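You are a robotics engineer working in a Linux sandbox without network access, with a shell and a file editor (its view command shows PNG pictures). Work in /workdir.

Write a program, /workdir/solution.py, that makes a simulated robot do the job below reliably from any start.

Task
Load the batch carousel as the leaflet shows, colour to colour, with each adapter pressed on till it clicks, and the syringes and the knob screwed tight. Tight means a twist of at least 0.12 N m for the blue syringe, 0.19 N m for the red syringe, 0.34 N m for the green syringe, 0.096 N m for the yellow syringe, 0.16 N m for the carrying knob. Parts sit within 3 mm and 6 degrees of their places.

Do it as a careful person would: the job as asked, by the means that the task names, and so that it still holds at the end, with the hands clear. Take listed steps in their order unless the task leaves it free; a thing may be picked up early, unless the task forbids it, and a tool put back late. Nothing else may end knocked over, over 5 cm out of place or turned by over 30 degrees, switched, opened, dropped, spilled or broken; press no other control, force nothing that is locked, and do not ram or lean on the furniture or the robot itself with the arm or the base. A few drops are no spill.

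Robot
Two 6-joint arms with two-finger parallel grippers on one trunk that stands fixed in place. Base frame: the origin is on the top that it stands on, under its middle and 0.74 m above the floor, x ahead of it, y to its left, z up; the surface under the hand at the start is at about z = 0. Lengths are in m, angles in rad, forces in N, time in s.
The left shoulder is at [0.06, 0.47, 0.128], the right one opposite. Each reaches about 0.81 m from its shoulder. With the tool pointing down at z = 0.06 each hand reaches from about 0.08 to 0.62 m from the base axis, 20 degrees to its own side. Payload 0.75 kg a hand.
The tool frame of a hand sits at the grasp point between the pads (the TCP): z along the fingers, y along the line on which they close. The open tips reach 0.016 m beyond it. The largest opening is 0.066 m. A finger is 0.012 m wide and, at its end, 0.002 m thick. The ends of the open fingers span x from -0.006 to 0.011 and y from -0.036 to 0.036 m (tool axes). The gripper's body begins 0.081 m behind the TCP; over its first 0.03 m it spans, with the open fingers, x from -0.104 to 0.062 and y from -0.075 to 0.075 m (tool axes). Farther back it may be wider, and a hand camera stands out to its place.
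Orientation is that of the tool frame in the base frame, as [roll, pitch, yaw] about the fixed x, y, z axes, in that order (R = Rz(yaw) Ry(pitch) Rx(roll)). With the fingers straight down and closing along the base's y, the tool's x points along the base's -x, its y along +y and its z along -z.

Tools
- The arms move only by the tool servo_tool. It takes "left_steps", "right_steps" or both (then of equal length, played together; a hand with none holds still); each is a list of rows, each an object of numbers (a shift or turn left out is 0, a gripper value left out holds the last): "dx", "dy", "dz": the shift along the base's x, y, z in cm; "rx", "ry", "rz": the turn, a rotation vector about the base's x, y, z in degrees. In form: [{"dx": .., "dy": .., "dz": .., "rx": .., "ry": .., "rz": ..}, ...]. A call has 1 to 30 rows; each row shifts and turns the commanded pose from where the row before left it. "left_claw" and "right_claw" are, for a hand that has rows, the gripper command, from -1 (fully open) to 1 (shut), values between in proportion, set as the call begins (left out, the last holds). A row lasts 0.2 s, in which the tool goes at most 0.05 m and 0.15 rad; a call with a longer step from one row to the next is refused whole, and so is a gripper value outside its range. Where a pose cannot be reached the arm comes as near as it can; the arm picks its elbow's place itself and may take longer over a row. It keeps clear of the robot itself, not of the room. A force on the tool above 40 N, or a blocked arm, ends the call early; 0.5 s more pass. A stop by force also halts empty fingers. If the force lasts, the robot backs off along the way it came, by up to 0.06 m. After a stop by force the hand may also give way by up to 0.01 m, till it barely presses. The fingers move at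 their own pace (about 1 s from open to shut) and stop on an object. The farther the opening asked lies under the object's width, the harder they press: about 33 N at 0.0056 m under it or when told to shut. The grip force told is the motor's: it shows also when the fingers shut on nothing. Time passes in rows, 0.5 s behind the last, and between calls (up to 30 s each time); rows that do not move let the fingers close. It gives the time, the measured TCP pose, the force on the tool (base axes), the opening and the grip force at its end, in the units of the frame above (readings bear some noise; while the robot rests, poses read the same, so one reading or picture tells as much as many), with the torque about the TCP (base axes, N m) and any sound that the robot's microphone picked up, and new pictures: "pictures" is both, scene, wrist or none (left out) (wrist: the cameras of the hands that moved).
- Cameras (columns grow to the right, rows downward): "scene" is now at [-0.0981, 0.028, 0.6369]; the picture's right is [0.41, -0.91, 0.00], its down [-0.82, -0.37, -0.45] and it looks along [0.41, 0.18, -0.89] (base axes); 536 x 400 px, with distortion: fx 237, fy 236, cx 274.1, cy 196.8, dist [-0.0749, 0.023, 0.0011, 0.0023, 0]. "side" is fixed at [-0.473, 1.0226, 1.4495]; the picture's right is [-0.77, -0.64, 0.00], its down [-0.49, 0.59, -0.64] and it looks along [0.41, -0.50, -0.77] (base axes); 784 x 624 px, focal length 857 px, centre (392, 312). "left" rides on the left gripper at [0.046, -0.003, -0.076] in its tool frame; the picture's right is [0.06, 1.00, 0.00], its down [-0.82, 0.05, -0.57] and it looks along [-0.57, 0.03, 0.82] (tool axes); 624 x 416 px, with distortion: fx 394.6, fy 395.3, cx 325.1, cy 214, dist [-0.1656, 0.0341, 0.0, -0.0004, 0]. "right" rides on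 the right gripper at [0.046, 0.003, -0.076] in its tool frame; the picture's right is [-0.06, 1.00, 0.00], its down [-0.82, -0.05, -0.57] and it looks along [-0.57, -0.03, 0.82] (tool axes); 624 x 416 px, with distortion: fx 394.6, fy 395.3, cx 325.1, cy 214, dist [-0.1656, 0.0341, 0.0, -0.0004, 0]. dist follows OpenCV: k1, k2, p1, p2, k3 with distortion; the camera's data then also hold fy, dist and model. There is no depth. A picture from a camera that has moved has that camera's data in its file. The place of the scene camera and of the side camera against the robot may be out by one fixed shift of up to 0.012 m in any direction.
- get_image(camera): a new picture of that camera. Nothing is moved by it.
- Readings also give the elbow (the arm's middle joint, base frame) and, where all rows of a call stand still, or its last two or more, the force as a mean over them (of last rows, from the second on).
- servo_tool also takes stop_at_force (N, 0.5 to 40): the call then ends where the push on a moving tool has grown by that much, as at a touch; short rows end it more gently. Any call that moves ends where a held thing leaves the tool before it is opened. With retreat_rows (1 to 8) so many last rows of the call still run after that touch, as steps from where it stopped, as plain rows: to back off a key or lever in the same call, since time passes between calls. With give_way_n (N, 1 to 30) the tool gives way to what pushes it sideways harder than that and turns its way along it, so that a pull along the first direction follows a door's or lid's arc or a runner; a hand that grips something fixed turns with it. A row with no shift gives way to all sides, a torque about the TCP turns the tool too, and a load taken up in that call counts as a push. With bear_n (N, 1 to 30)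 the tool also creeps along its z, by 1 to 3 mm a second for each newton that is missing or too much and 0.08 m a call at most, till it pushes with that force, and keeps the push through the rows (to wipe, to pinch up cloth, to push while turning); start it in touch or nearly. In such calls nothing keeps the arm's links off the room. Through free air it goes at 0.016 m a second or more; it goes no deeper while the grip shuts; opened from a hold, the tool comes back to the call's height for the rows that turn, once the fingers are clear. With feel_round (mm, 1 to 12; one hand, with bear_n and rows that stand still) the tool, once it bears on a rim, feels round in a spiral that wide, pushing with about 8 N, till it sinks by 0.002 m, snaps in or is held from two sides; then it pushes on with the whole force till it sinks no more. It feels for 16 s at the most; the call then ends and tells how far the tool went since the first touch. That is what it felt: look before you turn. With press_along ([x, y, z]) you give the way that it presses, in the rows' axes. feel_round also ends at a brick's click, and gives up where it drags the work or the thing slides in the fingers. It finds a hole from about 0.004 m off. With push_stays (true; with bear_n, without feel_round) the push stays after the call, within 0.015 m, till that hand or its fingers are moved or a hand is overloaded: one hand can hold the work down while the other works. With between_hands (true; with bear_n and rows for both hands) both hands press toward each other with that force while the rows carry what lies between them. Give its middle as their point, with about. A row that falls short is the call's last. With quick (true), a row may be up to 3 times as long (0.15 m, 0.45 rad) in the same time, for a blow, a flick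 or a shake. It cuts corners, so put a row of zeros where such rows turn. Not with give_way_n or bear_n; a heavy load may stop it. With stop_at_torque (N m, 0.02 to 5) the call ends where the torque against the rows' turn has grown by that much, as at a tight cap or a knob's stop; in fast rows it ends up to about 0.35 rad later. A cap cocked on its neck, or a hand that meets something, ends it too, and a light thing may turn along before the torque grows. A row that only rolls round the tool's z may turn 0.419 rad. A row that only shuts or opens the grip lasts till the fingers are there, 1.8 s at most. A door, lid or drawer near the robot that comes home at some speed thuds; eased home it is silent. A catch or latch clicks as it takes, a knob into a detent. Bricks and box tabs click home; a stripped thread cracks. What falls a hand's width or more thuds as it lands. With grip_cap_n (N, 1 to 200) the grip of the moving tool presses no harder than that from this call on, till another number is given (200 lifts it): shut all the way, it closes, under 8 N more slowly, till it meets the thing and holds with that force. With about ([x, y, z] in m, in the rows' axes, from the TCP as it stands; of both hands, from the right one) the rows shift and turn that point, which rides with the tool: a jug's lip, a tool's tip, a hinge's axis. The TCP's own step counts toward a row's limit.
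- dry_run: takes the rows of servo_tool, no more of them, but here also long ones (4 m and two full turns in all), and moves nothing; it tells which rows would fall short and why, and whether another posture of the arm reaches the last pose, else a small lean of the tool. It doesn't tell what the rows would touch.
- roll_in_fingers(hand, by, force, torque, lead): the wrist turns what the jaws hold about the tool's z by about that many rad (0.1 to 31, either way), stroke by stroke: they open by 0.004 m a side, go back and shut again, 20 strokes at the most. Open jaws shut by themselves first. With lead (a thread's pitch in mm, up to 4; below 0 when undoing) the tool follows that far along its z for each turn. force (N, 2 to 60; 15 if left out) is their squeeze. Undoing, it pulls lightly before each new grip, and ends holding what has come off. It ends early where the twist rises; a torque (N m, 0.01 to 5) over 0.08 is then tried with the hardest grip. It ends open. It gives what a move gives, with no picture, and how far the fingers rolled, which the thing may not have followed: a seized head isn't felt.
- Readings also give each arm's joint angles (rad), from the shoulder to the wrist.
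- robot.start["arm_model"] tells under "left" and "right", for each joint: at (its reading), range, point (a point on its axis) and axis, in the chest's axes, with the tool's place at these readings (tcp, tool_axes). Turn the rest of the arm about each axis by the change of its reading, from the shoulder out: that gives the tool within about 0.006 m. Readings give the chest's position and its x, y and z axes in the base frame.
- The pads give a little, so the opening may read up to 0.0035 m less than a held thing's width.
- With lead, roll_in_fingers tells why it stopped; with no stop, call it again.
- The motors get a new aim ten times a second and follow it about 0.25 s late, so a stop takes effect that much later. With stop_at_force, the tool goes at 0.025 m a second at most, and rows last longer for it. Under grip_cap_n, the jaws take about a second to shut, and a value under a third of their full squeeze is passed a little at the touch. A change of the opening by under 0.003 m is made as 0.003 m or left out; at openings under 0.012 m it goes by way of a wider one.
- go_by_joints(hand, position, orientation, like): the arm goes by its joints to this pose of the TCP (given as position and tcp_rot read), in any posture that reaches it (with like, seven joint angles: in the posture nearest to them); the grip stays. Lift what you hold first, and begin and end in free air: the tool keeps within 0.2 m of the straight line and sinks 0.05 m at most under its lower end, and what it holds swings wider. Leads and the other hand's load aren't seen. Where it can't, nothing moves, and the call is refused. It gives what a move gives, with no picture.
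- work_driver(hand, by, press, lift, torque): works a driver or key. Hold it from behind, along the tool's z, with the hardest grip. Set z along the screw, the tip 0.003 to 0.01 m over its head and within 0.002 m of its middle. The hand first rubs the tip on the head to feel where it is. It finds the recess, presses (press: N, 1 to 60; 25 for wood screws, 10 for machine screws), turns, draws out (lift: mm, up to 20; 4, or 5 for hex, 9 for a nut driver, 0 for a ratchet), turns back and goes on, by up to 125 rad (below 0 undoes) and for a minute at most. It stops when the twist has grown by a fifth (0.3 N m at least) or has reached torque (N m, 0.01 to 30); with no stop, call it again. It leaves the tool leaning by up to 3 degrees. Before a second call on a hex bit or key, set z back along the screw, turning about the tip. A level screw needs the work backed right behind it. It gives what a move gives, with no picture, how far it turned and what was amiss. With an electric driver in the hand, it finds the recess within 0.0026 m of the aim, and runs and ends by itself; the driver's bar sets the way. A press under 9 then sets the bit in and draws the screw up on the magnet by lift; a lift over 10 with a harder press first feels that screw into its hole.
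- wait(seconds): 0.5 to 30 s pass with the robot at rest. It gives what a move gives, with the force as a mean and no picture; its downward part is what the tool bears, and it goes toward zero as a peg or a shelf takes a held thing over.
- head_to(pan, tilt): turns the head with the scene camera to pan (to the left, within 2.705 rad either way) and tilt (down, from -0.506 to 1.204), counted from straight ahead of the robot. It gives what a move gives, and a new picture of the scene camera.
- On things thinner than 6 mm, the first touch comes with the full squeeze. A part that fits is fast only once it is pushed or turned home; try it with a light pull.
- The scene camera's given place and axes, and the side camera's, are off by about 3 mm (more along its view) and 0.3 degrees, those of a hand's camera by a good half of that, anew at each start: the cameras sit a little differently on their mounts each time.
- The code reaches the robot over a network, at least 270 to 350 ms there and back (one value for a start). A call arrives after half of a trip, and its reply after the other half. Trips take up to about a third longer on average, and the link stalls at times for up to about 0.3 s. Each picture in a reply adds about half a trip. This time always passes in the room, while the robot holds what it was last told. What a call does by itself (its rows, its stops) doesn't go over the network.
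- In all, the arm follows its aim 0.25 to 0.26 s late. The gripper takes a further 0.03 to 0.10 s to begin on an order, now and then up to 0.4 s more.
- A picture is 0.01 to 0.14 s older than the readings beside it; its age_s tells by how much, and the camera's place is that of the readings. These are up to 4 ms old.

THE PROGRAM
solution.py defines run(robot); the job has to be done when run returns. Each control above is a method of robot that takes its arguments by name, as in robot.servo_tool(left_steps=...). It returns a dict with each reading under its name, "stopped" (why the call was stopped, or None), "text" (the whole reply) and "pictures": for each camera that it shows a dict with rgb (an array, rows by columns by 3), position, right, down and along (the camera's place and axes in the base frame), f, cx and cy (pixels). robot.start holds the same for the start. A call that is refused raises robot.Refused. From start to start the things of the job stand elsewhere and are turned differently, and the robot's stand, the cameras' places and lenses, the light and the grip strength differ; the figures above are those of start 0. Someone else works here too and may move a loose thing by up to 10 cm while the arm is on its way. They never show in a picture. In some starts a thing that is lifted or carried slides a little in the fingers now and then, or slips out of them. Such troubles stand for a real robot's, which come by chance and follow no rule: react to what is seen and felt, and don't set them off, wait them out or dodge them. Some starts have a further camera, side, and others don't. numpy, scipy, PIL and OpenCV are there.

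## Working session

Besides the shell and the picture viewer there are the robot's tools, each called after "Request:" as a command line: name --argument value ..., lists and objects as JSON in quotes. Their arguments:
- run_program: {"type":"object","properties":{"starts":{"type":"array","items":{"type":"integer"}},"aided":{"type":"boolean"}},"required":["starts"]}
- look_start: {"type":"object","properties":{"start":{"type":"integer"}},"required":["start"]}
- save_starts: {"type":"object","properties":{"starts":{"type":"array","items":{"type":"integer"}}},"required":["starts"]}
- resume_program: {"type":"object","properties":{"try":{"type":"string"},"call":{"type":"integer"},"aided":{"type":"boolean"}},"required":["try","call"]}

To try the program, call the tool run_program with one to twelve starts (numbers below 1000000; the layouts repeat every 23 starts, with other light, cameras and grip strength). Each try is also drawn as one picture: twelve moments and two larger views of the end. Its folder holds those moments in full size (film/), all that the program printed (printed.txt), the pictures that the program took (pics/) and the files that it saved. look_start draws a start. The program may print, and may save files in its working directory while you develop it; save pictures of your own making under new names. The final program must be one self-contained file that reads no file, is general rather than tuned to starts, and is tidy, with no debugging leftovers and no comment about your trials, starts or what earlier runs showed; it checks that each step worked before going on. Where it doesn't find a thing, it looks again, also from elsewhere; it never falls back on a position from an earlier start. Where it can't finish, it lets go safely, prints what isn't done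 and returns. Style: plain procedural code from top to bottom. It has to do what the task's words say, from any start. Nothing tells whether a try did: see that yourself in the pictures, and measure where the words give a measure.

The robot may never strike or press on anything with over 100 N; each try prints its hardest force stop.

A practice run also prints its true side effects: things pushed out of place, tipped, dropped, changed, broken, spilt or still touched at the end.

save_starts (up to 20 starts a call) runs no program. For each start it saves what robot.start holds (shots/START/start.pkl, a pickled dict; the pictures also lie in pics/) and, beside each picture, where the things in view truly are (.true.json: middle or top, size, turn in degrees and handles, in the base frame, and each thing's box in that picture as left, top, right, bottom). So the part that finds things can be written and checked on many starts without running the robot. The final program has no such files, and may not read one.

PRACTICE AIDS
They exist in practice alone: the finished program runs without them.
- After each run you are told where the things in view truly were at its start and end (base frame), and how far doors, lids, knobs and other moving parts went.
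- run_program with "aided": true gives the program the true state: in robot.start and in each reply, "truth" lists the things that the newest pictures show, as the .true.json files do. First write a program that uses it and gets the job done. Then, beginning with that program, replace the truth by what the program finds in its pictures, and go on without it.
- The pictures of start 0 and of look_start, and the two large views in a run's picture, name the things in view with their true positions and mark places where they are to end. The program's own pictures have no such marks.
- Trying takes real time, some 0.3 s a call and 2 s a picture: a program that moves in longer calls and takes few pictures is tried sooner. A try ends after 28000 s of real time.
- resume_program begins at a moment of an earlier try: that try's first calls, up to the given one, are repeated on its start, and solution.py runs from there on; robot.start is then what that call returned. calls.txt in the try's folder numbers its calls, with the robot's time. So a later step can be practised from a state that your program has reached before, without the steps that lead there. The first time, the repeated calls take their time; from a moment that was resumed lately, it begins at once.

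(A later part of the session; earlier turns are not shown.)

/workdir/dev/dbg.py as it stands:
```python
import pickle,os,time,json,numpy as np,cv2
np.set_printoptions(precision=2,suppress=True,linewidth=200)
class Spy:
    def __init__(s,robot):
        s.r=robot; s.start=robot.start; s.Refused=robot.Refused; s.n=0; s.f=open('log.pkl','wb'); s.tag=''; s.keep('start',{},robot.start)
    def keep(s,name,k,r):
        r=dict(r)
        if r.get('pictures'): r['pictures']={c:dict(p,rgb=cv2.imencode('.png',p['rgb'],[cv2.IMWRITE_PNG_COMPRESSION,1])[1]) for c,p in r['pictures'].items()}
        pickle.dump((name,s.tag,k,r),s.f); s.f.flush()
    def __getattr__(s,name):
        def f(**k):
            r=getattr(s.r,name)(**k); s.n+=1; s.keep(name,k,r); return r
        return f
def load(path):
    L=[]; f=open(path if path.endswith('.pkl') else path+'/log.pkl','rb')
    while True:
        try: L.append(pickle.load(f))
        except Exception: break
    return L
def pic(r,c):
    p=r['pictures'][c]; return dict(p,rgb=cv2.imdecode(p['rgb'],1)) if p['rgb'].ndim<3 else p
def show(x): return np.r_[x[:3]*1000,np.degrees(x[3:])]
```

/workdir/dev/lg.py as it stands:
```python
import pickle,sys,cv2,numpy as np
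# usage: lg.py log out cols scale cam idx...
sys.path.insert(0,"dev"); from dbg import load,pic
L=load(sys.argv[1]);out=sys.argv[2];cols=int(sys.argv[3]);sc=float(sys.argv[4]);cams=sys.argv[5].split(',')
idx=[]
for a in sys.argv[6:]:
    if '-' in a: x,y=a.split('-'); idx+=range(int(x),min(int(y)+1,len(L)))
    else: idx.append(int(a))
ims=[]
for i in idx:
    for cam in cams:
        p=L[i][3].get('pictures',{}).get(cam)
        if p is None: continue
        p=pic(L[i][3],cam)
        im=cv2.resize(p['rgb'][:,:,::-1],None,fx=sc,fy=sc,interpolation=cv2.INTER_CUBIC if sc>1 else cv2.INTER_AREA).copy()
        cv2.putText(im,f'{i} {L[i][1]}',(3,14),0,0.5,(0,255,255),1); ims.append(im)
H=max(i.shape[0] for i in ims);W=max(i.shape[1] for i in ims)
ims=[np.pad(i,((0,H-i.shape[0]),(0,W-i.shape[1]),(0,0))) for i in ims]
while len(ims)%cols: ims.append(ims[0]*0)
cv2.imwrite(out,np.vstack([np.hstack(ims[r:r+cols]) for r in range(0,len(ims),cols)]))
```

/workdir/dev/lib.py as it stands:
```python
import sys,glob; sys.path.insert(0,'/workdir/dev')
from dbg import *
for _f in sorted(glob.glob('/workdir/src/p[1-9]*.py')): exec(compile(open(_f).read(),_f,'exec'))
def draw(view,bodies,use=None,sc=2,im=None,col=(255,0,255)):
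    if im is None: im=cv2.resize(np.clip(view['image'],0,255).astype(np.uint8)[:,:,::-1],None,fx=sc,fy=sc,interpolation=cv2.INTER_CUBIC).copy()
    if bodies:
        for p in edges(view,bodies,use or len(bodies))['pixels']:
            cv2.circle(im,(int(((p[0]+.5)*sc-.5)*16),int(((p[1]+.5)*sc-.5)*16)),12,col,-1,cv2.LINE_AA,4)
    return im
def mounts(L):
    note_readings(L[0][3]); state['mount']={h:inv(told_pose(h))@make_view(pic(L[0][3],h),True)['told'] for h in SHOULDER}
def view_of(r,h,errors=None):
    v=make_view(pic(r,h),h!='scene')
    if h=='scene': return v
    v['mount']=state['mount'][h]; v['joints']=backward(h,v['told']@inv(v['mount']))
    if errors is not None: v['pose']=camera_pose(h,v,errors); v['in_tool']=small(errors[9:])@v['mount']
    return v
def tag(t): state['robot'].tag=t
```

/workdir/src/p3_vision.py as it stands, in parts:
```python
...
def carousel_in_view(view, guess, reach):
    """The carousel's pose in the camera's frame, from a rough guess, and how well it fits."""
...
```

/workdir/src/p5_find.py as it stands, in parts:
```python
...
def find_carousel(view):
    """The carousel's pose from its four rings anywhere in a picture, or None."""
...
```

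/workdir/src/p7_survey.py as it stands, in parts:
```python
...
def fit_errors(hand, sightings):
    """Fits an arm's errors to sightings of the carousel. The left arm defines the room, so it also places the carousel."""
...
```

Request:
run_program --starts '[23,24,25,26,27,28,29,30,31,32,33,34]' --aided true

```text
start 23: the program ran to its end; ended at 119 s after 59 calls; force stops 0; side effects: none; picture: runs/017_start23/film.png
truly, at the start (base frame, m): batch carousel middle [0.281, 0.2, 0.024], turned -86.0 degrees; blue vial cup middle [0.13, 0.257, 0.012], turned 11.0 degrees; blue vial middle [0.273, 0.368, 0.029], turned 28.0 degrees; red vial cup middle [0.29, 0.434, 0.012], turned 121.0 degrees; red vial middle [0.117, 0.338, 0.029], turned 58.0 degrees; green vial cup middle [0.365, 0.427, 0.012], turned -92.0 degrees; green vial middle [0.429, 0.188, 0.029], turned -177.0 degrees; yellow vial cup middle [0.201, 0.383, 0.012], turned 151.0 degrees; yellow vial middle [0.428, 0.458, 0.029], turned 85.0 degrees; blue vial adapter middle [0.361, 0.018, 0.015], turned 75.0 degrees; blue syringe middle [0.121, 0.017, 0.009], turned 30.0 degrees; red vial adapter middle [0.443, 0.135, 0.015], turned 169.0 degrees; red syringe middle [0.256, -0.144, 0.009], turned 76.0 degrees; green vial adapter middle [0.284, 0.026, 0.015], turned -8.0 degrees; green syringe middle [0.216, 0.005, 0.009], turned -6.0 degrees; yellow vial adapter middle [0.103, 0.181, 0.015], turned 83.0 degrees
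truly, at the end (base frame, m): batch carousel middle [0.281, 0.2, 0.024], turned -86.0 degrees; blue vial cup middle [0.13, 0.257, 0.012], turned 11.0 degrees; blue vial middle [0.273, 0.368, 0.029], turned 28.0 degrees; red vial cup middle [0.29, 0.434, 0.012], turned 121.0 degrees; red vial middle [0.117, 0.338, 0.029], turned 58.0 degrees; green vial cup middle [0.365, 0.427, 0.012], turned -92.0 degrees; green vial middle [0.429, 0.188, 0.029], turned -177.0 degrees; yellow vial cup middle [0.201, 0.383, 0.012], turned 151.0 degrees; yellow vial middle [0.428, 0.458, 0.029], turned 85.0 degrees; blue vial adapter middle [0.361, 0.018, 0.015], turned 75.0 degrees; blue syringe middle [0.121, 0.017, 0.009], turned 30.0 degrees; red vial adapter middle [0.443, 0.135, 0.015], turned 169.0 degrees; red syringe middle [0.256, -0.144, 0.009], turned 76.0 degrees; green vial adapter middle [0.284, 0.026, 0.015], turned -8.0 degrees; green syringe middle [0.216, 0.005, 0.009], turned -6.0 degrees; yellow vial adapter middle [0.103, 0.181, 0.015], turned 83.0 degrees
calibrated left 7 [0.87 9.45 0.71 0.99 0.64 8.14] [ 0.    0.05 -0.25  3.25  1.1  -1.95] [-0.   -0.   -0.64]
calibrated right 4 [0.08 0.18 0.11 0.23 0.24 0.16] [ 0.82 -0.02 -0.04 -0.4  -0.25  1.92] [6.65 4.2  0.35]

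start 24: the program ran to its end; ended at 115 s after 59 calls; force stops 0; side effects: none; picture: runs/017_start24/film.png
truly, at the start (base frame, m): batch carousel middle [0.326, 0.23, 0.024], turned -92.0 degrees; blue vial cup middle [0.379, 0.42, 0.012], turned -120.0 degrees; blue vial middle [0.487, 0.518, 0.029], turned -133.0 degrees; red vial cup middle [0.351, 0.503, 0.012], turned -33.0 degrees; red vial middle [0.491, 0.417, 0.029], turned 173.0 degrees; green vial cup middle [0.235, 0.518, 0.012], turned -13.0 degrees; green vial middle [0.478, 0.315, 0.029], turned -23.0 degrees; yellow vial cup middle [0.268, 0.405, 0.012], turned 152.0 degrees; yellow vial middle [0.138, 0.281, 0.029], turned 42.0 degrees; blue vial adapter middle [0.221, 0.072, 0.015], turned -53.0 degrees; blue syringe middle [0.353, 0.027, 0.009], turned 60.0 degrees; red vial adapter middle [0.253, 0.02, 0.015], turned -3.0 degrees; red syringe middle [0.375, 0.08, 0.009], turned 87.0 degrees; green vial adapter middle [0.158, 0.151, 0.015], turned 143.0 degrees; green syringe middle [0.448, -0.006, 0.017], turned 176.0 degrees; yellow vial adapter middle [0.122, 0.0, 0.015], turned 148.0 degrees
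truly, at the end (base frame, m): batch carousel middle [0.326, 0.23, 0.024], turned -92.0 degrees; blue vial cup middle [0.379, 0.42, 0.012], turned -120.0 degrees; blue vial middle [0.487, 0.518, 0.029], turned -133.0 degrees; red vial cup middle [0.351, 0.503, 0.012], turned -33.0 degrees; red vial middle [0.491, 0.417, 0.029], turned 173.0 degrees; green vial cup middle [0.235, 0.518, 0.012], turned -13.0 degrees; green vial middle [0.478, 0.315, 0.029], turned -23.0 degrees; yellow vial cup middle [0.268, 0.405, 0.012], turned 152.0 degrees; yellow vial middle [0.138, 0.281, 0.029], turned 42.0 degrees; blue vial adapter middle [0.221, 0.072, 0.015], turned -53.0 degrees; blue syringe middle [0.353, 0.027, 0.009], turned 60.0 degrees; red vial adapter middle [0.253, 0.02, 0.015], turned -3.0 degrees; red syringe middle [0.375, 0.08, 0.009], turned 87.0 degrees; green vial adapter middle [0.158, 0.151, 0.015], turned 143.0 degrees; green syringe middle [0.448, -0.006, 0.017], turned 176.0 degrees; yellow vial adapter middle [0.122, 0.0, 0.015], turned 148.0 degrees
calibrated left 7 [17.47 20.72  0.43  1.14  1.62  2.57] [ 0.    0.16 -0.37 -0.42 -0.98 -0.36] [ 0.   0.  -0.5]
calibrated right 4 [0.32 0.15 0.19 0.17 0.2  0.35] [ 1.55  0.14 -0.07 -6.33 -0.93  0.98] [-1.19  5.3  -0.49]

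start 25: the program ran to its end; ended at 114 s after 59 calls; force stops 0; side effects: none; picture: runs/017_start25/film.png
truly, at the start (base frame, m): batch carousel middle [0.291, 0.214, 0.024], turned 0.0 degrees; blue vial cup middle [0.144, 0.292, 0.012], turned 76.0 degrees; blue vial middle [0.385, 0.446, 0.029], turned 59.0 degrees; red vial cup middle [0.208, 0.436, 0.012], turned 79.0 degrees; red vial middle [0.313, 0.481, 0.029], turned 42.0 degrees; green vial cup middle [0.157, 0.367, 0.012], turned 147.0 degrees; green vial middle [0.443, 0.152, 0.029], turned 117.0 degrees; yellow vial cup middle [0.137, 0.216, 0.012], turned -172.0 degrees; yellow vial middle [0.07, 0.227, 0.029], turned 56.0 degrees; blue vial adapter middle [0.39, -0.144, 0.015], turned 98.0 degrees; blue syringe middle [0.31, -0.085, 0.009], turned -36.0 degrees; red vial adapter middle [0.138, 0.146, 0.015], turned 116.0 degrees; red syringe middle [0.53, -0.135, 0.009], turned -81.0 degrees; green vial adapter middle [0.257, 0.005, 0.015], turned 168.0 degrees; green syringe middle [0.153, -0.063, 0.009], turned -14.0 degrees; yellow vial adapter middle [0.144, 0.054, 0.015], turned -111.0 degrees
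truly, at the end (base frame, m): batch carousel middle [0.291, 0.214, 0.024], turned 0.0 degrees; blue vial cup middle [0.144, 0.292, 0.012], turned 76.0 degrees; blue vial middle [0.385, 0.446, 0.029], turned 59.0 degrees; red vial cup middle [0.208, 0.436, 0.012], turned 79.0 degrees; red vial middle [0.313, 0.481, 0.029], turned 42.0 degrees; green vial cup middle [0.157, 0.367, 0.012], turned 147.0 degrees; green vial middle [0.443, 0.152, 0.029], turned 117.0 degrees; yellow vial cup middle [0.137, 0.216, 0.012], turned -172.0 degrees; yellow vial middle [0.07, 0.227, 0.029], turned 56.0 degrees; blue vial adapter middle [0.39, -0.144, 0.015], turned 98.0 degrees; blue syringe middle [0.31, -0.085, 0.009], turned -36.0 degrees; red vial adapter middle [0.138, 0.146, 0.015], turned 116.0 degrees; red syringe middle [0.53, -0.135, 0.009], turned -81.0 degrees; green vial adapter middle [0.257, 0.005, 0.015], turned 168.0 degrees; green syringe middle [0.153, -0.063, 0.009], turned -14.0 degrees; yellow vial adapter middle [0.144, 0.054, 0.015], turned -111.0 degrees
calibrated left 7 [26.64  9.5   0.49  0.88  0.53  4.28] [ 0.    0.12 -0.25 -1.44 -3.69  0.87] [-0.   -0.    0.54]
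calibrated right 4 [0.24 0.17 0.05 0.11 0.23 0.24] [ 0.16 -0.12 -0.06 -0.87 -0.28 -2.73] [10.01 -2.1   0.67]

start 26: the program ran to its end; ended at 109 s after 57 calls; force stops 0; side effects: none; picture: runs/017_start26/film.png
truly, at the start (base frame, m): batch carousel middle [0.386, 0.284, 0.024], turned 172.0 degrees; blue vial cup middle [0.393, 0.543, 0.012], turned 26.0 degrees; blue vial middle [0.199, 0.425, 0.029], turned 95.0 degrees; red vial cup middle [0.216, 0.255, 0.012], turned 173.0 degrees; red vial middle [0.13, 0.287, 0.029], turned 147.0 degrees; green vial cup middle [0.588, 0.53, 0.012], turned -178.0 degrees; green vial middle [0.352, 0.47, 0.029], turned -65.0 degrees; yellow vial cup middle [0.25, 0.494, 0.012], turned -121.0 degrees; yellow vial middle [0.475, 0.466, 0.029], turned -61.0 degrees; blue vial adapter middle [0.315, 0.092, 0.015], turned 18.0 degrees; blue syringe middle [0.394, -0.06, 0.009], turned 41.0 degrees; red vial adapter middle [0.371, -0.117, 0.015], turned -95.0 degrees; red syringe middle [0.335, -0.031, 0.009], turned -177.0 degrees; green vial adapter middle [0.263, 0.041, 0.015], turned -158.0 degrees; green syringe middle [0.234, -0.073, 0.009], turned 44.0 degrees; yellow vial adapter middle [0.082, 0.069, 0.015], turned 138.0 degrees
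truly, at the end (base frame, m): batch carousel middle [0.386, 0.284, 0.024], turned 172.0 degrees; blue vial cup middle [0.393, 0.543, 0.012], turned 26.0 degrees; blue vial middle [0.199, 0.425, 0.029], turned 95.0 degrees; red vial cup middle [0.216, 0.255, 0.012], turned 173.0 degrees; red vial middle [0.13, 0.287, 0.029], turned 147.0 degrees; green vial cup middle [0.588, 0.53, 0.012], turned -178.0 degrees; green vial middle [0.352, 0.47, 0.029], turned -65.0 degrees; yellow vial cup middle [0.25, 0.494, 0.012], turned -121.0 degrees; yellow vial middle [0.475, 0.466, 0.029], turned -61.0 degrees; blue vial adapter middle [0.315, 0.092, 0.015], turned 18.0 degrees; blue syringe middle [0.394, -0.06, 0.009], turned 41.0 degrees; red vial adapter middle [0.371, -0.117, 0.015], turned -95.0 degrees; red syringe middle [0.335, -0.031, 0.009], turned -177.0 degrees; green vial adapter middle [0.263, 0.041, 0.015], turned -158.0 degrees; green syringe middle [0.234, -0.073, 0.009], turned 44.0 degrees; yellow vial adapter middle [0.082, 0.069, 0.015], turned 138.0 degrees
calibrated left 7 [28.58  1.05  1.24  1.15  1.58  1.08] [ 0.    0.1  -0.44 -2.49  1.51 -1.85] [-0.   -0.   -0.38]
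calibrated right 3 [0.15 0.29 0.05 0.28 0.2  0.22] [-0.64 -0.13 -0.1   1.84  0.58  1.14] [-6.17 -7.34  0.13]

start 27: the program ran to its end; ended at 115 s after 59 calls; force stops 0; side effects: none; picture: runs/017_start27/film.png
truly, at the start (base frame, m): batch carousel middle [0.204, 0.183, 0.024], turned -173.0 degrees; blue vial cup middle [0.258, 0.34, 0.012], turned 30.0 degrees; blue vial middle [0.352, 0.164, 0.029], turned -103.0 degrees; red vial cup middle [0.36, 0.268, 0.012], turned 161.0 degrees; red vial middle [0.227, 0.433, 0.029], turned 171.0 degrees; green vial cup middle [0.406, 0.435, 0.012], turned -37.0 degrees; green vial middle [0.471, 0.466, 0.029], turned -107.0 degrees; yellow vial cup middle [0.187, 0.345, 0.012], turned -7.0 degrees; yellow vial middle [0.351, 0.37, 0.029], turned -120.0 degrees; blue vial adapter middle [0.587, -0.091, 0.015], turned -73.0 degrees; blue syringe middle [0.432, 0.263, 0.009], turned 19.0 degrees; red vial adapter middle [0.352, 0.097, 0.015], turned -37.0 degrees; red syringe middle [0.303, -0.075, 0.009], turned -68.0 degrees; green vial adapter middle [0.141, -0.008, 0.015], turned 4.0 degrees; green syringe middle [0.417, 0.125, 0.012], turned -178.0 degrees; yellow vial adapter middle [0.355, -0.144, 0.015], turned 173.0 degrees
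truly, at the end (base frame, m): batch carousel middle [0.204, 0.183, 0.024], turned -173.0 degrees; blue vial cup middle [0.258, 0.34, 0.012], turned 30.0 degrees; blue vial middle [0.352, 0.164, 0.029], turned -103.0 degrees; red vial cup middle [0.36, 0.268, 0.012], turned 161.0 degrees; red vial middle [0.227, 0.433, 0.029], turned 171.0 degrees; green vial cup middle [0.406, 0.435, 0.012], turned -37.0 degrees; green vial middle [0.471, 0.466, 0.029], turned -107.0 degrees; yellow vial cup middle [0.187, 0.345, 0.012], turned -7.0 degrees; yellow vial middle [0.351, 0.37, 0.029], turned -120.0 degrees; blue vial adapter middle [0.587, -0.091, 0.015], turned -73.0 degrees; blue syringe middle [0.432, 0.263, 0.009], turned 19.0 degrees; red vial adapter middle [0.352, 0.097, 0.015], turned -37.0 degrees; red syringe middle [0.303, -0.075, 0.009], turned -68.0 degrees; green vial adapter middle [0.141, -0.008, 0.015], turned 4.0 degrees; green syringe middle [0.417, 0.125, 0.012], turned -178.0 degrees; yellow vial adapter middle [0.355, -0.144, 0.015], turned 173.0 degrees
calibrated left 7 [ 2.2  17.3   0.5   0.86  1.2  13.37] [ 0.    0.15 -0.28 -2.11  0.53  0.76] [0.   0.   0.01]
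calibrated right 4 [0.53 0.91 0.16 0.29 0.2  0.39] [-2.35 -0.01  0.17  4.3   0.09 -3.27] [-15.59  -9.5    1.35]

start 28: the program ran to its end; ended at 116 s after 59 calls; force stops 0; side effects: none; picture: runs/017_start28/film.png
truly, at the start (base frame, m): batch carousel middle [0.34, 0.19, 0.024], turned -90.0 degrees; blue vial cup middle [0.145, 0.209, 0.012], turned -176.0 degrees; blue vial middle [0.504, 0.335, 0.029], turned -79.0 degrees; red vial cup middle [0.346, 0.335, 0.012], turned 13.0 degrees; red vial middle [0.482, 0.17, 0.029], turned 180.0 degrees; green vial cup middle [0.422, 0.482, 0.012], turned -172.0 degrees; green vial middle [0.43, 0.352, 0.029], turned 33.0 degrees; yellow vial cup middle [0.303, 0.447, 0.012], turned 95.0 degrees; yellow vial middle [0.265, 0.375, 0.029], turned -48.0 degrees; blue vial adapter middle [0.543, -0.058, 0.015], turned -56.0 degrees; blue syringe middle [0.543, -0.207, 0.009], turned -52.0 degrees; red vial adapter middle [0.135, 0.053, 0.015], turned -177.0 degrees; red syringe middle [0.337, -0.081, 0.009], turned -87.0 degrees; green vial adapter middle [0.292, -0.023, 0.015], turned -100.0 degrees; green syringe middle [0.257, 0.052, 0.009], turned -81.0 degrees; yellow vial adapter middle [0.408, -0.079, 0.015], turned 50.0 degrees
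truly, at the end (base frame, m): batch carousel middle [0.34, 0.19, 0.024], turned -90.0 degrees; blue vial cup middle [0.145, 0.209, 0.012], turned -176.0 degrees; blue vial middle [0.504, 0.335, 0.029], turned -79.0 degrees; red vial cup middle [0.346, 0.335, 0.012], turned 13.0 degrees; red vial middle [0.482, 0.17, 0.029], turned 180.0 degrees; green vial cup middle [0.422, 0.482, 0.012], turned -172.0 degrees; green vial middle [0.43, 0.352, 0.029], turned 33.0 degrees; yellow vial cup middle [0.303, 0.447, 0.012], turned 95.0 degrees; yellow vial middle [0.265, 0.375, 0.029], turned -48.0 degrees; blue vial adapter middle [0.543, -0.058, 0.015], turned -56.0 degrees; blue syringe middle [0.543, -0.207, 0.009], turned -52.0 degrees; red vial adapter middle [0.135, 0.053, 0.015], turned -177.0 degrees; red syringe middle [0.337, -0.081, 0.009], turned -87.0 degrees; green vial adapter middle [0.292, -0.023, 0.015], turned -100.0 degrees; green syringe middle [0.257, 0.052, 0.009], turned -81.0 degrees; yellow vial adapter middle [0.408, -0.079, 0.015], turned 50.0 degrees
calibrated left 7 [13.94 16.02  0.2   0.81  0.95 16.3 ] [ 0.    0.05 -0.14 -0.55 -1.01 -2.45] [0.   0.   0.43]
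calibrated right 4 [0.43 0.23 0.32 0.12 0.37 0.12] [-0.96 -0.2  -0.04  4.04 -2.5   1.1 ] [ 0.05 -6.37  1.39]

start 29: the program ran to its end; ended at 116 s after 59 calls; force stops 0; side effects: none; picture: runs/017_start29/film.png
truly, at the start (base frame, m): batch carousel middle [0.29, 0.24, 0.024], turned -90.0 degrees; blue vial cup middle [0.34, 0.404, 0.012], turned 160.0 degrees; blue vial middle [0.425, 0.303, 0.029], turned -162.0 degrees; red vial cup middle [0.162, 0.095, 0.012], turned 49.0 degrees; red vial middle [0.483, 0.521, 0.029], turned 45.0 degrees; green vial cup middle [0.41, 0.504, 0.012], turned -99.0 degrees; green vial middle [0.249, 0.506, 0.029], turned 56.0 degrees; yellow vial cup middle [0.216, 0.441, 0.012], turned -11.0 degrees; yellow vial middle [0.446, 0.185, 0.029], turned 15.0 degrees; blue vial adapter middle [0.145, 0.264, 0.015], turned 99.0 degrees; blue syringe middle [0.51, -0.029, 0.009], turned 25.0 degrees; red vial adapter middle [0.251, -0.042, 0.015], turned -79.0 degrees; red syringe middle [0.163, -0.072, 0.009], turned -60.0 degrees; green vial adapter middle [0.304, 0.092, 0.015], turned 95.0 degrees; green syringe middle [0.337, -0.034, 0.009], turned -25.0 degrees; yellow vial adapter middle [0.207, 0.025, 0.015], turned -103.0 degrees
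truly, at the end (base frame, m): batch carousel middle [0.29, 0.24, 0.024], turned -90.0 degrees; blue vial cup middle [0.34, 0.404, 0.012], turned 160.0 degrees; blue vial middle [0.425, 0.303, 0.029], turned -162.0 degrees; red vial cup middle [0.162, 0.095, 0.012], turned 49.0 degrees; red vial middle [0.483, 0.521, 0.029], turned 45.0 degrees; green vial cup middle [0.41, 0.504, 0.012], turned -99.0 degrees; green vial middle [0.249, 0.506, 0.029], turned 56.0 degrees; yellow vial cup middle [0.216, 0.441, 0.012], turned -11.0 degrees; yellow vial middle [0.446, 0.185, 0.029], turned 15.0 degrees; blue vial adapter middle [0.145, 0.264, 0.015], turned 99.0 degrees; blue syringe middle [0.51, -0.029, 0.009], turned 25.0 degrees; red vial adapter middle [0.251, -0.042, 0.015], turned -79.0 degrees; red syringe middle [0.163, -0.072, 0.009], turned -60.0 degrees; green vial adapter middle [0.304, 0.092, 0.015], turned 95.0 degrees; green syringe middle [0.337, -0.034, 0.009], turned -25.0 degrees; yellow vial adapter middle [0.207, 0.025, 0.015], turned -103.0 degrees
calibrated left 7 [16.85 17.52  0.6   1.59  1.66 22.02] [ 0.   -0.25  0.57 -0.83  0.29  0.96] [ 0.   -0.    0.82]
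calibrated right 4 [0.08 0.22 0.34 0.18 0.22 0.3 ] [ 0.27  0.25  0.02 -2.85 -1.52  0.54] [-17.16   4.39  -1.92]

start 30: the program ran to its end; ended at 113 s after 59 calls; force stops 0; side effects: none; picture: runs/017_start30/film.png
truly, at the start (base frame, m): batch carousel middle [0.308, 0.211, 0.024], turned -100.0 degrees; blue vial cup middle [0.485, 0.334, 0.012], turned 53.0 degrees; blue vial middle [0.423, 0.421, 0.029], turned 99.0 degrees; red vial cup middle [0.284, 0.543, 0.012], turned 110.0 degrees; red vial middle [0.464, 0.249, 0.029], turned -149.0 degrees; green vial cup middle [0.205, 0.519, 0.012], turned 120.0 degrees; green vial middle [0.483, 0.476, 0.029], turned 15.0 degrees; yellow vial cup middle [0.377, 0.495, 0.012], turned 108.0 degrees; yellow vial middle [0.222, 0.384, 0.029], turned -111.0 degrees; blue vial adapter middle [0.193, -0.081, 0.015], turned -51.0 degrees; blue syringe middle [0.456, -0.001, 0.057], turned -94.0 degrees; red vial adapter middle [0.497, -0.093, 0.015], turned -99.0 degrees; red syringe middle [0.476, 0.164, 0.009], turned -88.0 degrees; green vial adapter middle [0.566, -0.03, 0.015], turned 27.0 degrees; green syringe middle [0.415, 0.047, 0.013], turned 90.0 degrees; yellow vial adapter middle [0.411, 0.363, 0.015], turned -2.0 degrees
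truly, at the end (base frame, m): batch carousel middle [0.308, 0.211, 0.024], turned -100.0 degrees; blue vial cup middle [0.485, 0.334, 0.012], turned 53.0 degrees; blue vial middle [0.423, 0.421, 0.029], turned 99.0 degrees; red vial cup middle [0.284, 0.543, 0.012], turned 110.0 degrees; red vial middle [0.464, 0.249, 0.029], turned -149.0 degrees; green vial cup middle [0.205, 0.519, 0.012], turned 120.0 degrees; green vial middle [0.483, 0.476, 0.029], turned 15.0 degrees; yellow vial cup middle [0.377, 0.495, 0.012], turned 108.0 degrees; yellow vial middle [0.222, 0.384, 0.029], turned -111.0 degrees; blue vial adapter middle [0.193, -0.081, 0.015], turned -51.0 degrees; blue syringe middle [0.456, -0.001, 0.057], turned -94.0 degrees; red vial adapter middle [0.497, -0.093, 0.015], turned -99.0 degrees; red syringe middle [0.476, 0.164, 0.009], turned -88.0 degrees; green vial adapter middle [0.566, -0.03, 0.015], turned 27.0 degrees; green syringe middle [0.415, 0.047, 0.013], turned 90.0 degrees; yellow vial adapter middle [0.411, 0.363, 0.015], turned -2.0 degrees
calibrated left 7 [ 5.76 11.72  0.32  0.91  1.    4.78] [ 0.    0.23 -0.4   1.88 -1.94  0.72] [ 0.   0.  -0.3]
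calibrated right 4 [0.31 0.38 0.38 0.27 0.12 0.27] [ 0.41  0.    0.03 -0.86  0.85 -1.1 ] [14.72  4.7   0.96]

start 31: the program ran to its end; ended at 117 s after 59 calls; force stops 0; side effects: none; picture: runs/017_start31/film.png
truly, at the start (base frame, m): batch carousel middle [0.329, 0.228, 0.024], turned -87.0 degrees; blue vial cup middle [0.187, 0.38, 0.012], turned -72.0 degrees; blue vial middle [0.456, 0.465, 0.029], turned 57.0 degrees; red vial cup middle [0.438, 0.391, 0.012], turned -62.0 degrees; red vial middle [0.393, 0.512, 0.029], turned 173.0 degrees; green vial cup middle [0.141, 0.201, 0.012], turned -113.0 degrees; green vial middle [0.498, 0.358, 0.029], turned -96.0 degrees; yellow vial cup middle [0.244, 0.553, 0.012], turned -173.0 degrees; yellow vial middle [0.367, 0.438, 0.029], turned -67.0 degrees; blue vial adapter middle [0.303, 0.038, 0.015], turned -19.0 degrees; blue syringe middle [0.473, 0.299, 0.009], turned -13.0 degrees; red vial adapter middle [0.252, 0.085, 0.015], turned 166.0 degrees; red syringe middle [0.158, 0.097, 0.009], turned -44.0 degrees; green vial adapter middle [0.251, 0.39, 0.015], turned 22.0 degrees; green syringe middle [0.446, -0.093, 0.009], turned 60.0 degrees; yellow vial adapter middle [0.374, 0.055, 0.015], turned -145.0 degrees
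truly, at the end (base frame, m): batch carousel middle [0.329, 0.228, 0.024], turned -87.0 degrees; blue vial cup middle [0.187, 0.38, 0.012], turned -72.0 degrees; blue vial middle [0.456, 0.465, 0.029], turned 57.0 degrees; red vial cup middle [0.438, 0.391, 0.012], turned -62.0 degrees; red vial middle [0.393, 0.512, 0.029], turned 173.0 degrees; green vial cup middle [0.141, 0.201, 0.012], turned -113.0 degrees; green vial middle [0.498, 0.358, 0.029], turned -96.0 degrees; yellow vial cup middle [0.244, 0.553, 0.012], turned -173.0 degrees; yellow vial middle [0.367, 0.438, 0.029], turned -67.0 degrees; blue vial adapter middle [0.303, 0.038, 0.015], turned -19.0 degrees; blue syringe middle [0.473, 0.299, 0.009], turned -13.0 degrees; red vial adapter middle [0.252, 0.085, 0.015], turned 166.0 degrees; red syringe middle [0.158, 0.097, 0.009], turned -44.0 degrees; green vial adapter middle [0.251, 0.39, 0.015], turned 22.0 degrees; green syringe middle [0.446, -0.093, 0.009], turned 60.0 degrees; yellow vial adapter middle [0.374, 0.055, 0.015], turned -145.0 degrees
calibrated left 7 [4.69 1.3  0.46 1.48 1.5  1.99] [ 0.   -0.07  0.11 -0.43 -0.36  3.15] [0.  0.  0.2]
calibrated right 4 [0.4  0.23 0.03 0.18 0.25 0.34] [-0.57  0.09  0.2   0.46  0.92 -4.99] [-0.68 -1.72  0.51]

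start 32: the program ran to its end; ended at 115 s after 59 calls; force stops 0; side effects: none; picture: runs/017_start32/film.png
truly, at the start (base frame, m): batch carousel middle [0.29, 0.19, 0.024], turned -90.0 degrees; blue vial cup middle [0.21, 0.434, 0.012], turned -89.0 degrees; blue vial middle [0.404, 0.367, 0.029], turned 179.0 degrees; red vial cup middle [0.02, 0.317, 0.012], turned 154.0 degrees; red vial middle [0.515, 0.451, 0.029], turned 178.0 degrees; green vial cup middle [0.44, 0.302, 0.012], turned 55.0 degrees; green vial middle [0.32, 0.343, 0.029], turned 11.0 degrees; yellow vial cup middle [0.29, 0.47, 0.012], turned -78.0 degrees; yellow vial middle [0.256, 0.351, 0.029], turned 68.0 degrees; blue vial adapter middle [0.111, 0.252, 0.015], turned -75.0 degrees; blue syringe middle [0.159, -0.038, 0.009], turned -161.0 degrees; red vial adapter middle [0.434, 0.173, 0.015], turned -85.0 degrees; red syringe middle [0.492, -0.08, 0.009], turned -30.0 degrees; green vial adapter middle [0.327, 0.019, 0.015], turned 108.0 degrees; green syringe middle [0.466, 0.081, 0.012], turned -75.0 degrees; yellow vial adapter middle [0.15, 0.03, 0.015], turned -62.0 degrees
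truly, at the end (base frame, m): batch carousel middle [0.29, 0.19, 0.024], turned -90.0 degrees; blue vial cup middle [0.21, 0.434, 0.012], turned -89.0 degrees; blue vial middle [0.404, 0.367, 0.029], turned 179.0 degrees; red vial cup middle [0.02, 0.317, 0.012], turned 154.0 degrees; red vial middle [0.515, 0.451, 0.029], turned 178.0 degrees; green vial cup middle [0.44, 0.302, 0.012], turned 55.0 degrees; green vial middle [0.32, 0.343, 0.029], turned 11.0 degrees; yellow vial cup middle [0.29, 0.47, 0.012], turned -78.0 degrees; yellow vial middle [0.256, 0.351, 0.029], turned 68.0 degrees; blue vial adapter middle [0.111, 0.252, 0.015], turned -75.0 degrees; blue syringe middle [0.159, -0.038, 0.009], turned -161.0 degrees; red vial adapter middle [0.434, 0.173, 0.015], turned -85.0 degrees; red syringe middle [0.492, -0.08, 0.009], turned -30.0 degrees; green vial adapter middle [0.327, 0.019, 0.015], turned 108.0 degrees; green syringe middle [0.466, 0.081, 0.012], turned -75.0 degrees; yellow vial adapter middle [0.15, 0.03, 0.015], turned -62.0 degrees
calibrated left 7 [ 1.47 14.68  0.65  1.15  0.91 16.93] [ 0.   -0.12 -0.05 -0.24  0.82 -0.83] [ 0.   -0.    0.34]
calibrated right 4 [0.52 0.29 0.22 0.1  0.15 0.16] [ 0.02 -0.34 -0.08  1.32 -0.44 -0.75] [-1.9  -7.15  2.05]

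start 33: the program ran to its end; ended at 120 s after 59 calls; force stops 0; side effects: none; picture: runs/017_start33/film.png
truly, at the start (base frame, m): batch carousel middle [0.357, 0.205, 0.024], turned -92.0 degrees; blue vial cup middle [0.5, 0.232, 0.012], turned -177.0 degrees; blue vial middle [0.243, 0.389, 0.029], turned 107.0 degrees; red vial cup middle [0.362, 0.383, 0.012], turned 17.0 degrees; red vial middle [0.493, 0.482, 0.029], turned 173.0 degrees; green vial cup middle [0.188, 0.453, 0.012], turned -110.0 degrees; green vial middle [0.156, 0.309, 0.029], turned 38.0 degrees; yellow vial cup middle [0.18, 0.19, 0.012], turned -16.0 degrees; yellow vial middle [0.481, 0.396, 0.029], turned 2.0 degrees; blue vial adapter middle [0.199, 0.061, 0.015], turned -36.0 degrees; blue syringe middle [0.338, -0.115, 0.009], turned 40.0 degrees; red vial adapter middle [0.146, 0.126, 0.015], turned 68.0 degrees; red syringe middle [0.457, -0.1, 0.016], turned -134.0 degrees; green vial adapter middle [0.259, -0.017, 0.015], turned 131.0 degrees; green syringe middle [0.59, -0.099, 0.009], turned 43.0 degrees; yellow vial adapter middle [0.256, -0.111, 0.015], turned -74.0 degrees
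truly, at the end (base frame, m): batch carousel middle [0.357, 0.205, 0.024], turned -92.0 degrees; blue vial cup middle [0.5, 0.232, 0.012], turned -177.0 degrees; blue vial middle [0.243, 0.389, 0.029], turned 107.0 degrees; red vial cup middle [0.362, 0.383, 0.012], turned 17.0 degrees; red vial middle [0.493, 0.482, 0.029], turned 173.0 degrees; green vial cup middle [0.188, 0.453, 0.012], turned -110.0 degrees; green vial middle [0.156, 0.309, 0.029], turned 38.0 degrees; yellow vial cup middle [0.18, 0.19, 0.012], turned -16.0 degrees; yellow vial middle [0.481, 0.396, 0.029], turned 2.0 degrees; blue vial adapter middle [0.199, 0.061, 0.015], turned -36.0 degrees; blue syringe middle [0.338, -0.115, 0.009], turned 40.0 degrees; red vial adapter middle [0.146, 0.126, 0.015], turned 68.0 degrees; red syringe middle [0.457, -0.1, 0.016], turned -134.0 degrees; green vial adapter middle [0.259, -0.017, 0.015], turned 131.0 degrees; green syringe middle [0.59, -0.099, 0.009], turned 43.0 degrees; yellow vial adapter middle [0.256, -0.111, 0.015], turned -74.0 degrees
calibrated left 7 [30.89 22.72  0.76  1.22  0.85  2.67] [ 0.   -0.05 -0.08 -2.85  0.88 -4.7 ] [ 0.   -0.    0.51]
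calibrated right 4 [0.17 0.47 0.15 0.25 0.08 0.11] [ 0.23 -0.28 -0.07  0.21  3.15 -3.56] [ 4.08 -9.    1.62]

start 34: the program ran to its end; ended at 113 s after 59 calls; force stops 0; side effects: none; picture: runs/017_start34/film.png
truly, at the start (base frame, m): batch carousel middle [0.278, 0.189, 0.024], turned 90.0 degrees; blue vial cup middle [0.414, 0.352, 0.012], turned 24.0 degrees; blue vial middle [0.453, 0.457, 0.029], turned -26.0 degrees; red vial cup middle [0.275, 0.019, 0.012], turned -52.0 degrees; red vial middle [0.233, 0.367, 0.029], turned 131.0 degrees; green vial cup middle [0.114, 0.307, 0.012], turned 56.0 degrees; green vial middle [0.316, 0.376, 0.029], turned 87.0 degrees; yellow vial cup middle [0.215, 0.445, 0.012], turned 40.0 degrees; yellow vial middle [0.049, 0.262, 0.029], turned 19.0 degrees; blue vial adapter middle [0.157, -0.129, 0.015], turned -9.0 degrees; blue syringe middle [0.171, -0.003, 0.009], turned 30.0 degrees; red vial adapter middle [0.229, -0.122, 0.015], turned -39.0 degrees; red syringe middle [0.438, 0.182, 0.009], turned -144.0 degrees; green vial adapter middle [0.347, -0.096, 0.015], turned 34.0 degrees; green syringe middle [0.099, 0.138, 0.009], turned 81.0 degrees; yellow vial adapter middle [0.309, 0.326, 0.015], turned -20.0 degrees
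truly, at the end (base frame, m): batch carousel middle [0.278, 0.189, 0.024], turned 90.0 degrees; blue vial cup middle [0.414, 0.352, 0.012], turned 24.0 degrees; blue vial middle [0.453, 0.457, 0.029], turned -26.0 degrees; red vial cup middle [0.275, 0.019, 0.012], turned -52.0 degrees; red vial middle [0.233, 0.367, 0.029], turned 131.0 degrees; green vial cup middle [0.114, 0.307, 0.012], turned 56.0 degrees; green vial middle [0.316, 0.376, 0.029], turned 87.0 degrees; yellow vial cup middle [0.215, 0.445, 0.012], turned 40.0 degrees; yellow vial middle [0.049, 0.262, 0.029], turned 19.0 degrees; blue vial adapter middle [0.157, -0.129, 0.015], turned -9.0 degrees; blue syringe middle [0.171, -0.003, 0.009], turned 30.0 degrees; red vial adapter middle [0.229, -0.122, 0.015], turned -39.0 degrees; red syringe middle [0.438, 0.182, 0.009], turned -144.0 degrees; green vial adapter middle [0.347, -0.096, 0.015], turned 34.0 degrees; green syringe middle [0.099, 0.138, 0.009], turned 81.0 degrees; yellow vial adapter middle [0.309, 0.326, 0.015], turned -20.0 degrees
calibrated left 7 [ 6.2  38.83  0.58  1.42  0.64  7.78] [ 0.    0.07 -0.08  1.83 -2.05 -0.34] [0.  0.  0.5]
calibrated right 4 [0.16 0.4  0.23 0.31 0.28 0.26] [0.31 0.05 0.07 0.74 2.58 1.48] [25.97 -0.53  0.05]
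```

```bash
cd /workdir; cat > dev/a16.py <<'E'
from lib import *
for s in (23,24,29,34):
    L=load(f'runs/017_start{s}'); mounts(L); state['errors']={h:np.zeros(15) for h in SHOULDER}
    v=view_of([e for e in L if e[1]=='scene' and e[0]=='get_image'][0][3],'scene'); v['pose']=v['told']; C=state['carousel']=find_carousel(v)
    S=[]
    for e in L:
        if e[0]=='get_image' and e[1]=='cal' and 'left' in e[3]['pictures']:
            v=view_of(e[3],'left',np.zeros(15)); T,q=carousel_in_view(v,inv(v['pose'])@C,60); S.append((v,T))
    t=time.time(); fit_errors('left',S); print(time.time()-t,show(six(inv(C)@state['carousel'])))
    fit_errors('left',S)
E
python3 dev/a16.py; python3 dev/lg.py runs/017_start30/log.pkl v/m.png 4 0.75 left,right 18-36 45-60
```

```text
calibrated left 7 [0.87 9.45 0.71 0.99 0.64 8.14] [ 0.    0.05 -0.25  3.25  1.1  -1.95] [-0.   -0.   -0.64]
0.17997336387634277 [ 0.39  3.77  0.    0.    0.   -0.93]
calibrated left 7 [0.25 0.33 0.71 0.99 0.64 0.24] [ 0.    0.05 -0.25  3.25  1.1  -1.94] [-0.   -0.   -0.64]
calibrated left 7 [17.47 20.72  0.43  1.14  1.62  2.57] [ 0.    0.16 -0.37 -0.42 -0.98 -0.36] [ 0.   0.  -0.5]
0.23935723304748535 [-6.95  8.32  0.    0.    0.   -0.29]
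calibrated left 7 [0.47 0.38 0.43 1.14 1.61 0.31] [ 0.    0.16 -0.37 -0.42 -0.98 -0.36] [-0.   0.  -0.5]
calibrated left 7 [16.85 17.52  0.6   1.59  1.66 22.02] [ 0.   -0.25  0.57 -0.83  0.29  0.96] [ 0.   -0.    0.82]
0.20205998420715332 [-7.03 -6.71  0.    0.    0.   -2.52]
calibrated left 7 [1.28 0.57 0.6  1.63 1.62 0.42] [ 0.   -0.25  0.58 -0.83  0.29  0.97] [-0.    0.    0.82]
calibrated left 7 [ 6.2  38.83  0.58  1.42  0.64  7.78] [ 0.    0.07 -0.08  1.83 -2.05 -0.34] [0.  0.  0.5]
0.1656484603881836 [  2.22 -15.57   0.     0.     0.    -0.89]
calibrated left 7 [0.73 0.58 0.58 1.42 0.64 0.14] [ 0.    0.07 -0.08  1.83 -2.05 -0.34] [ 0.  -0.   0.5]
```

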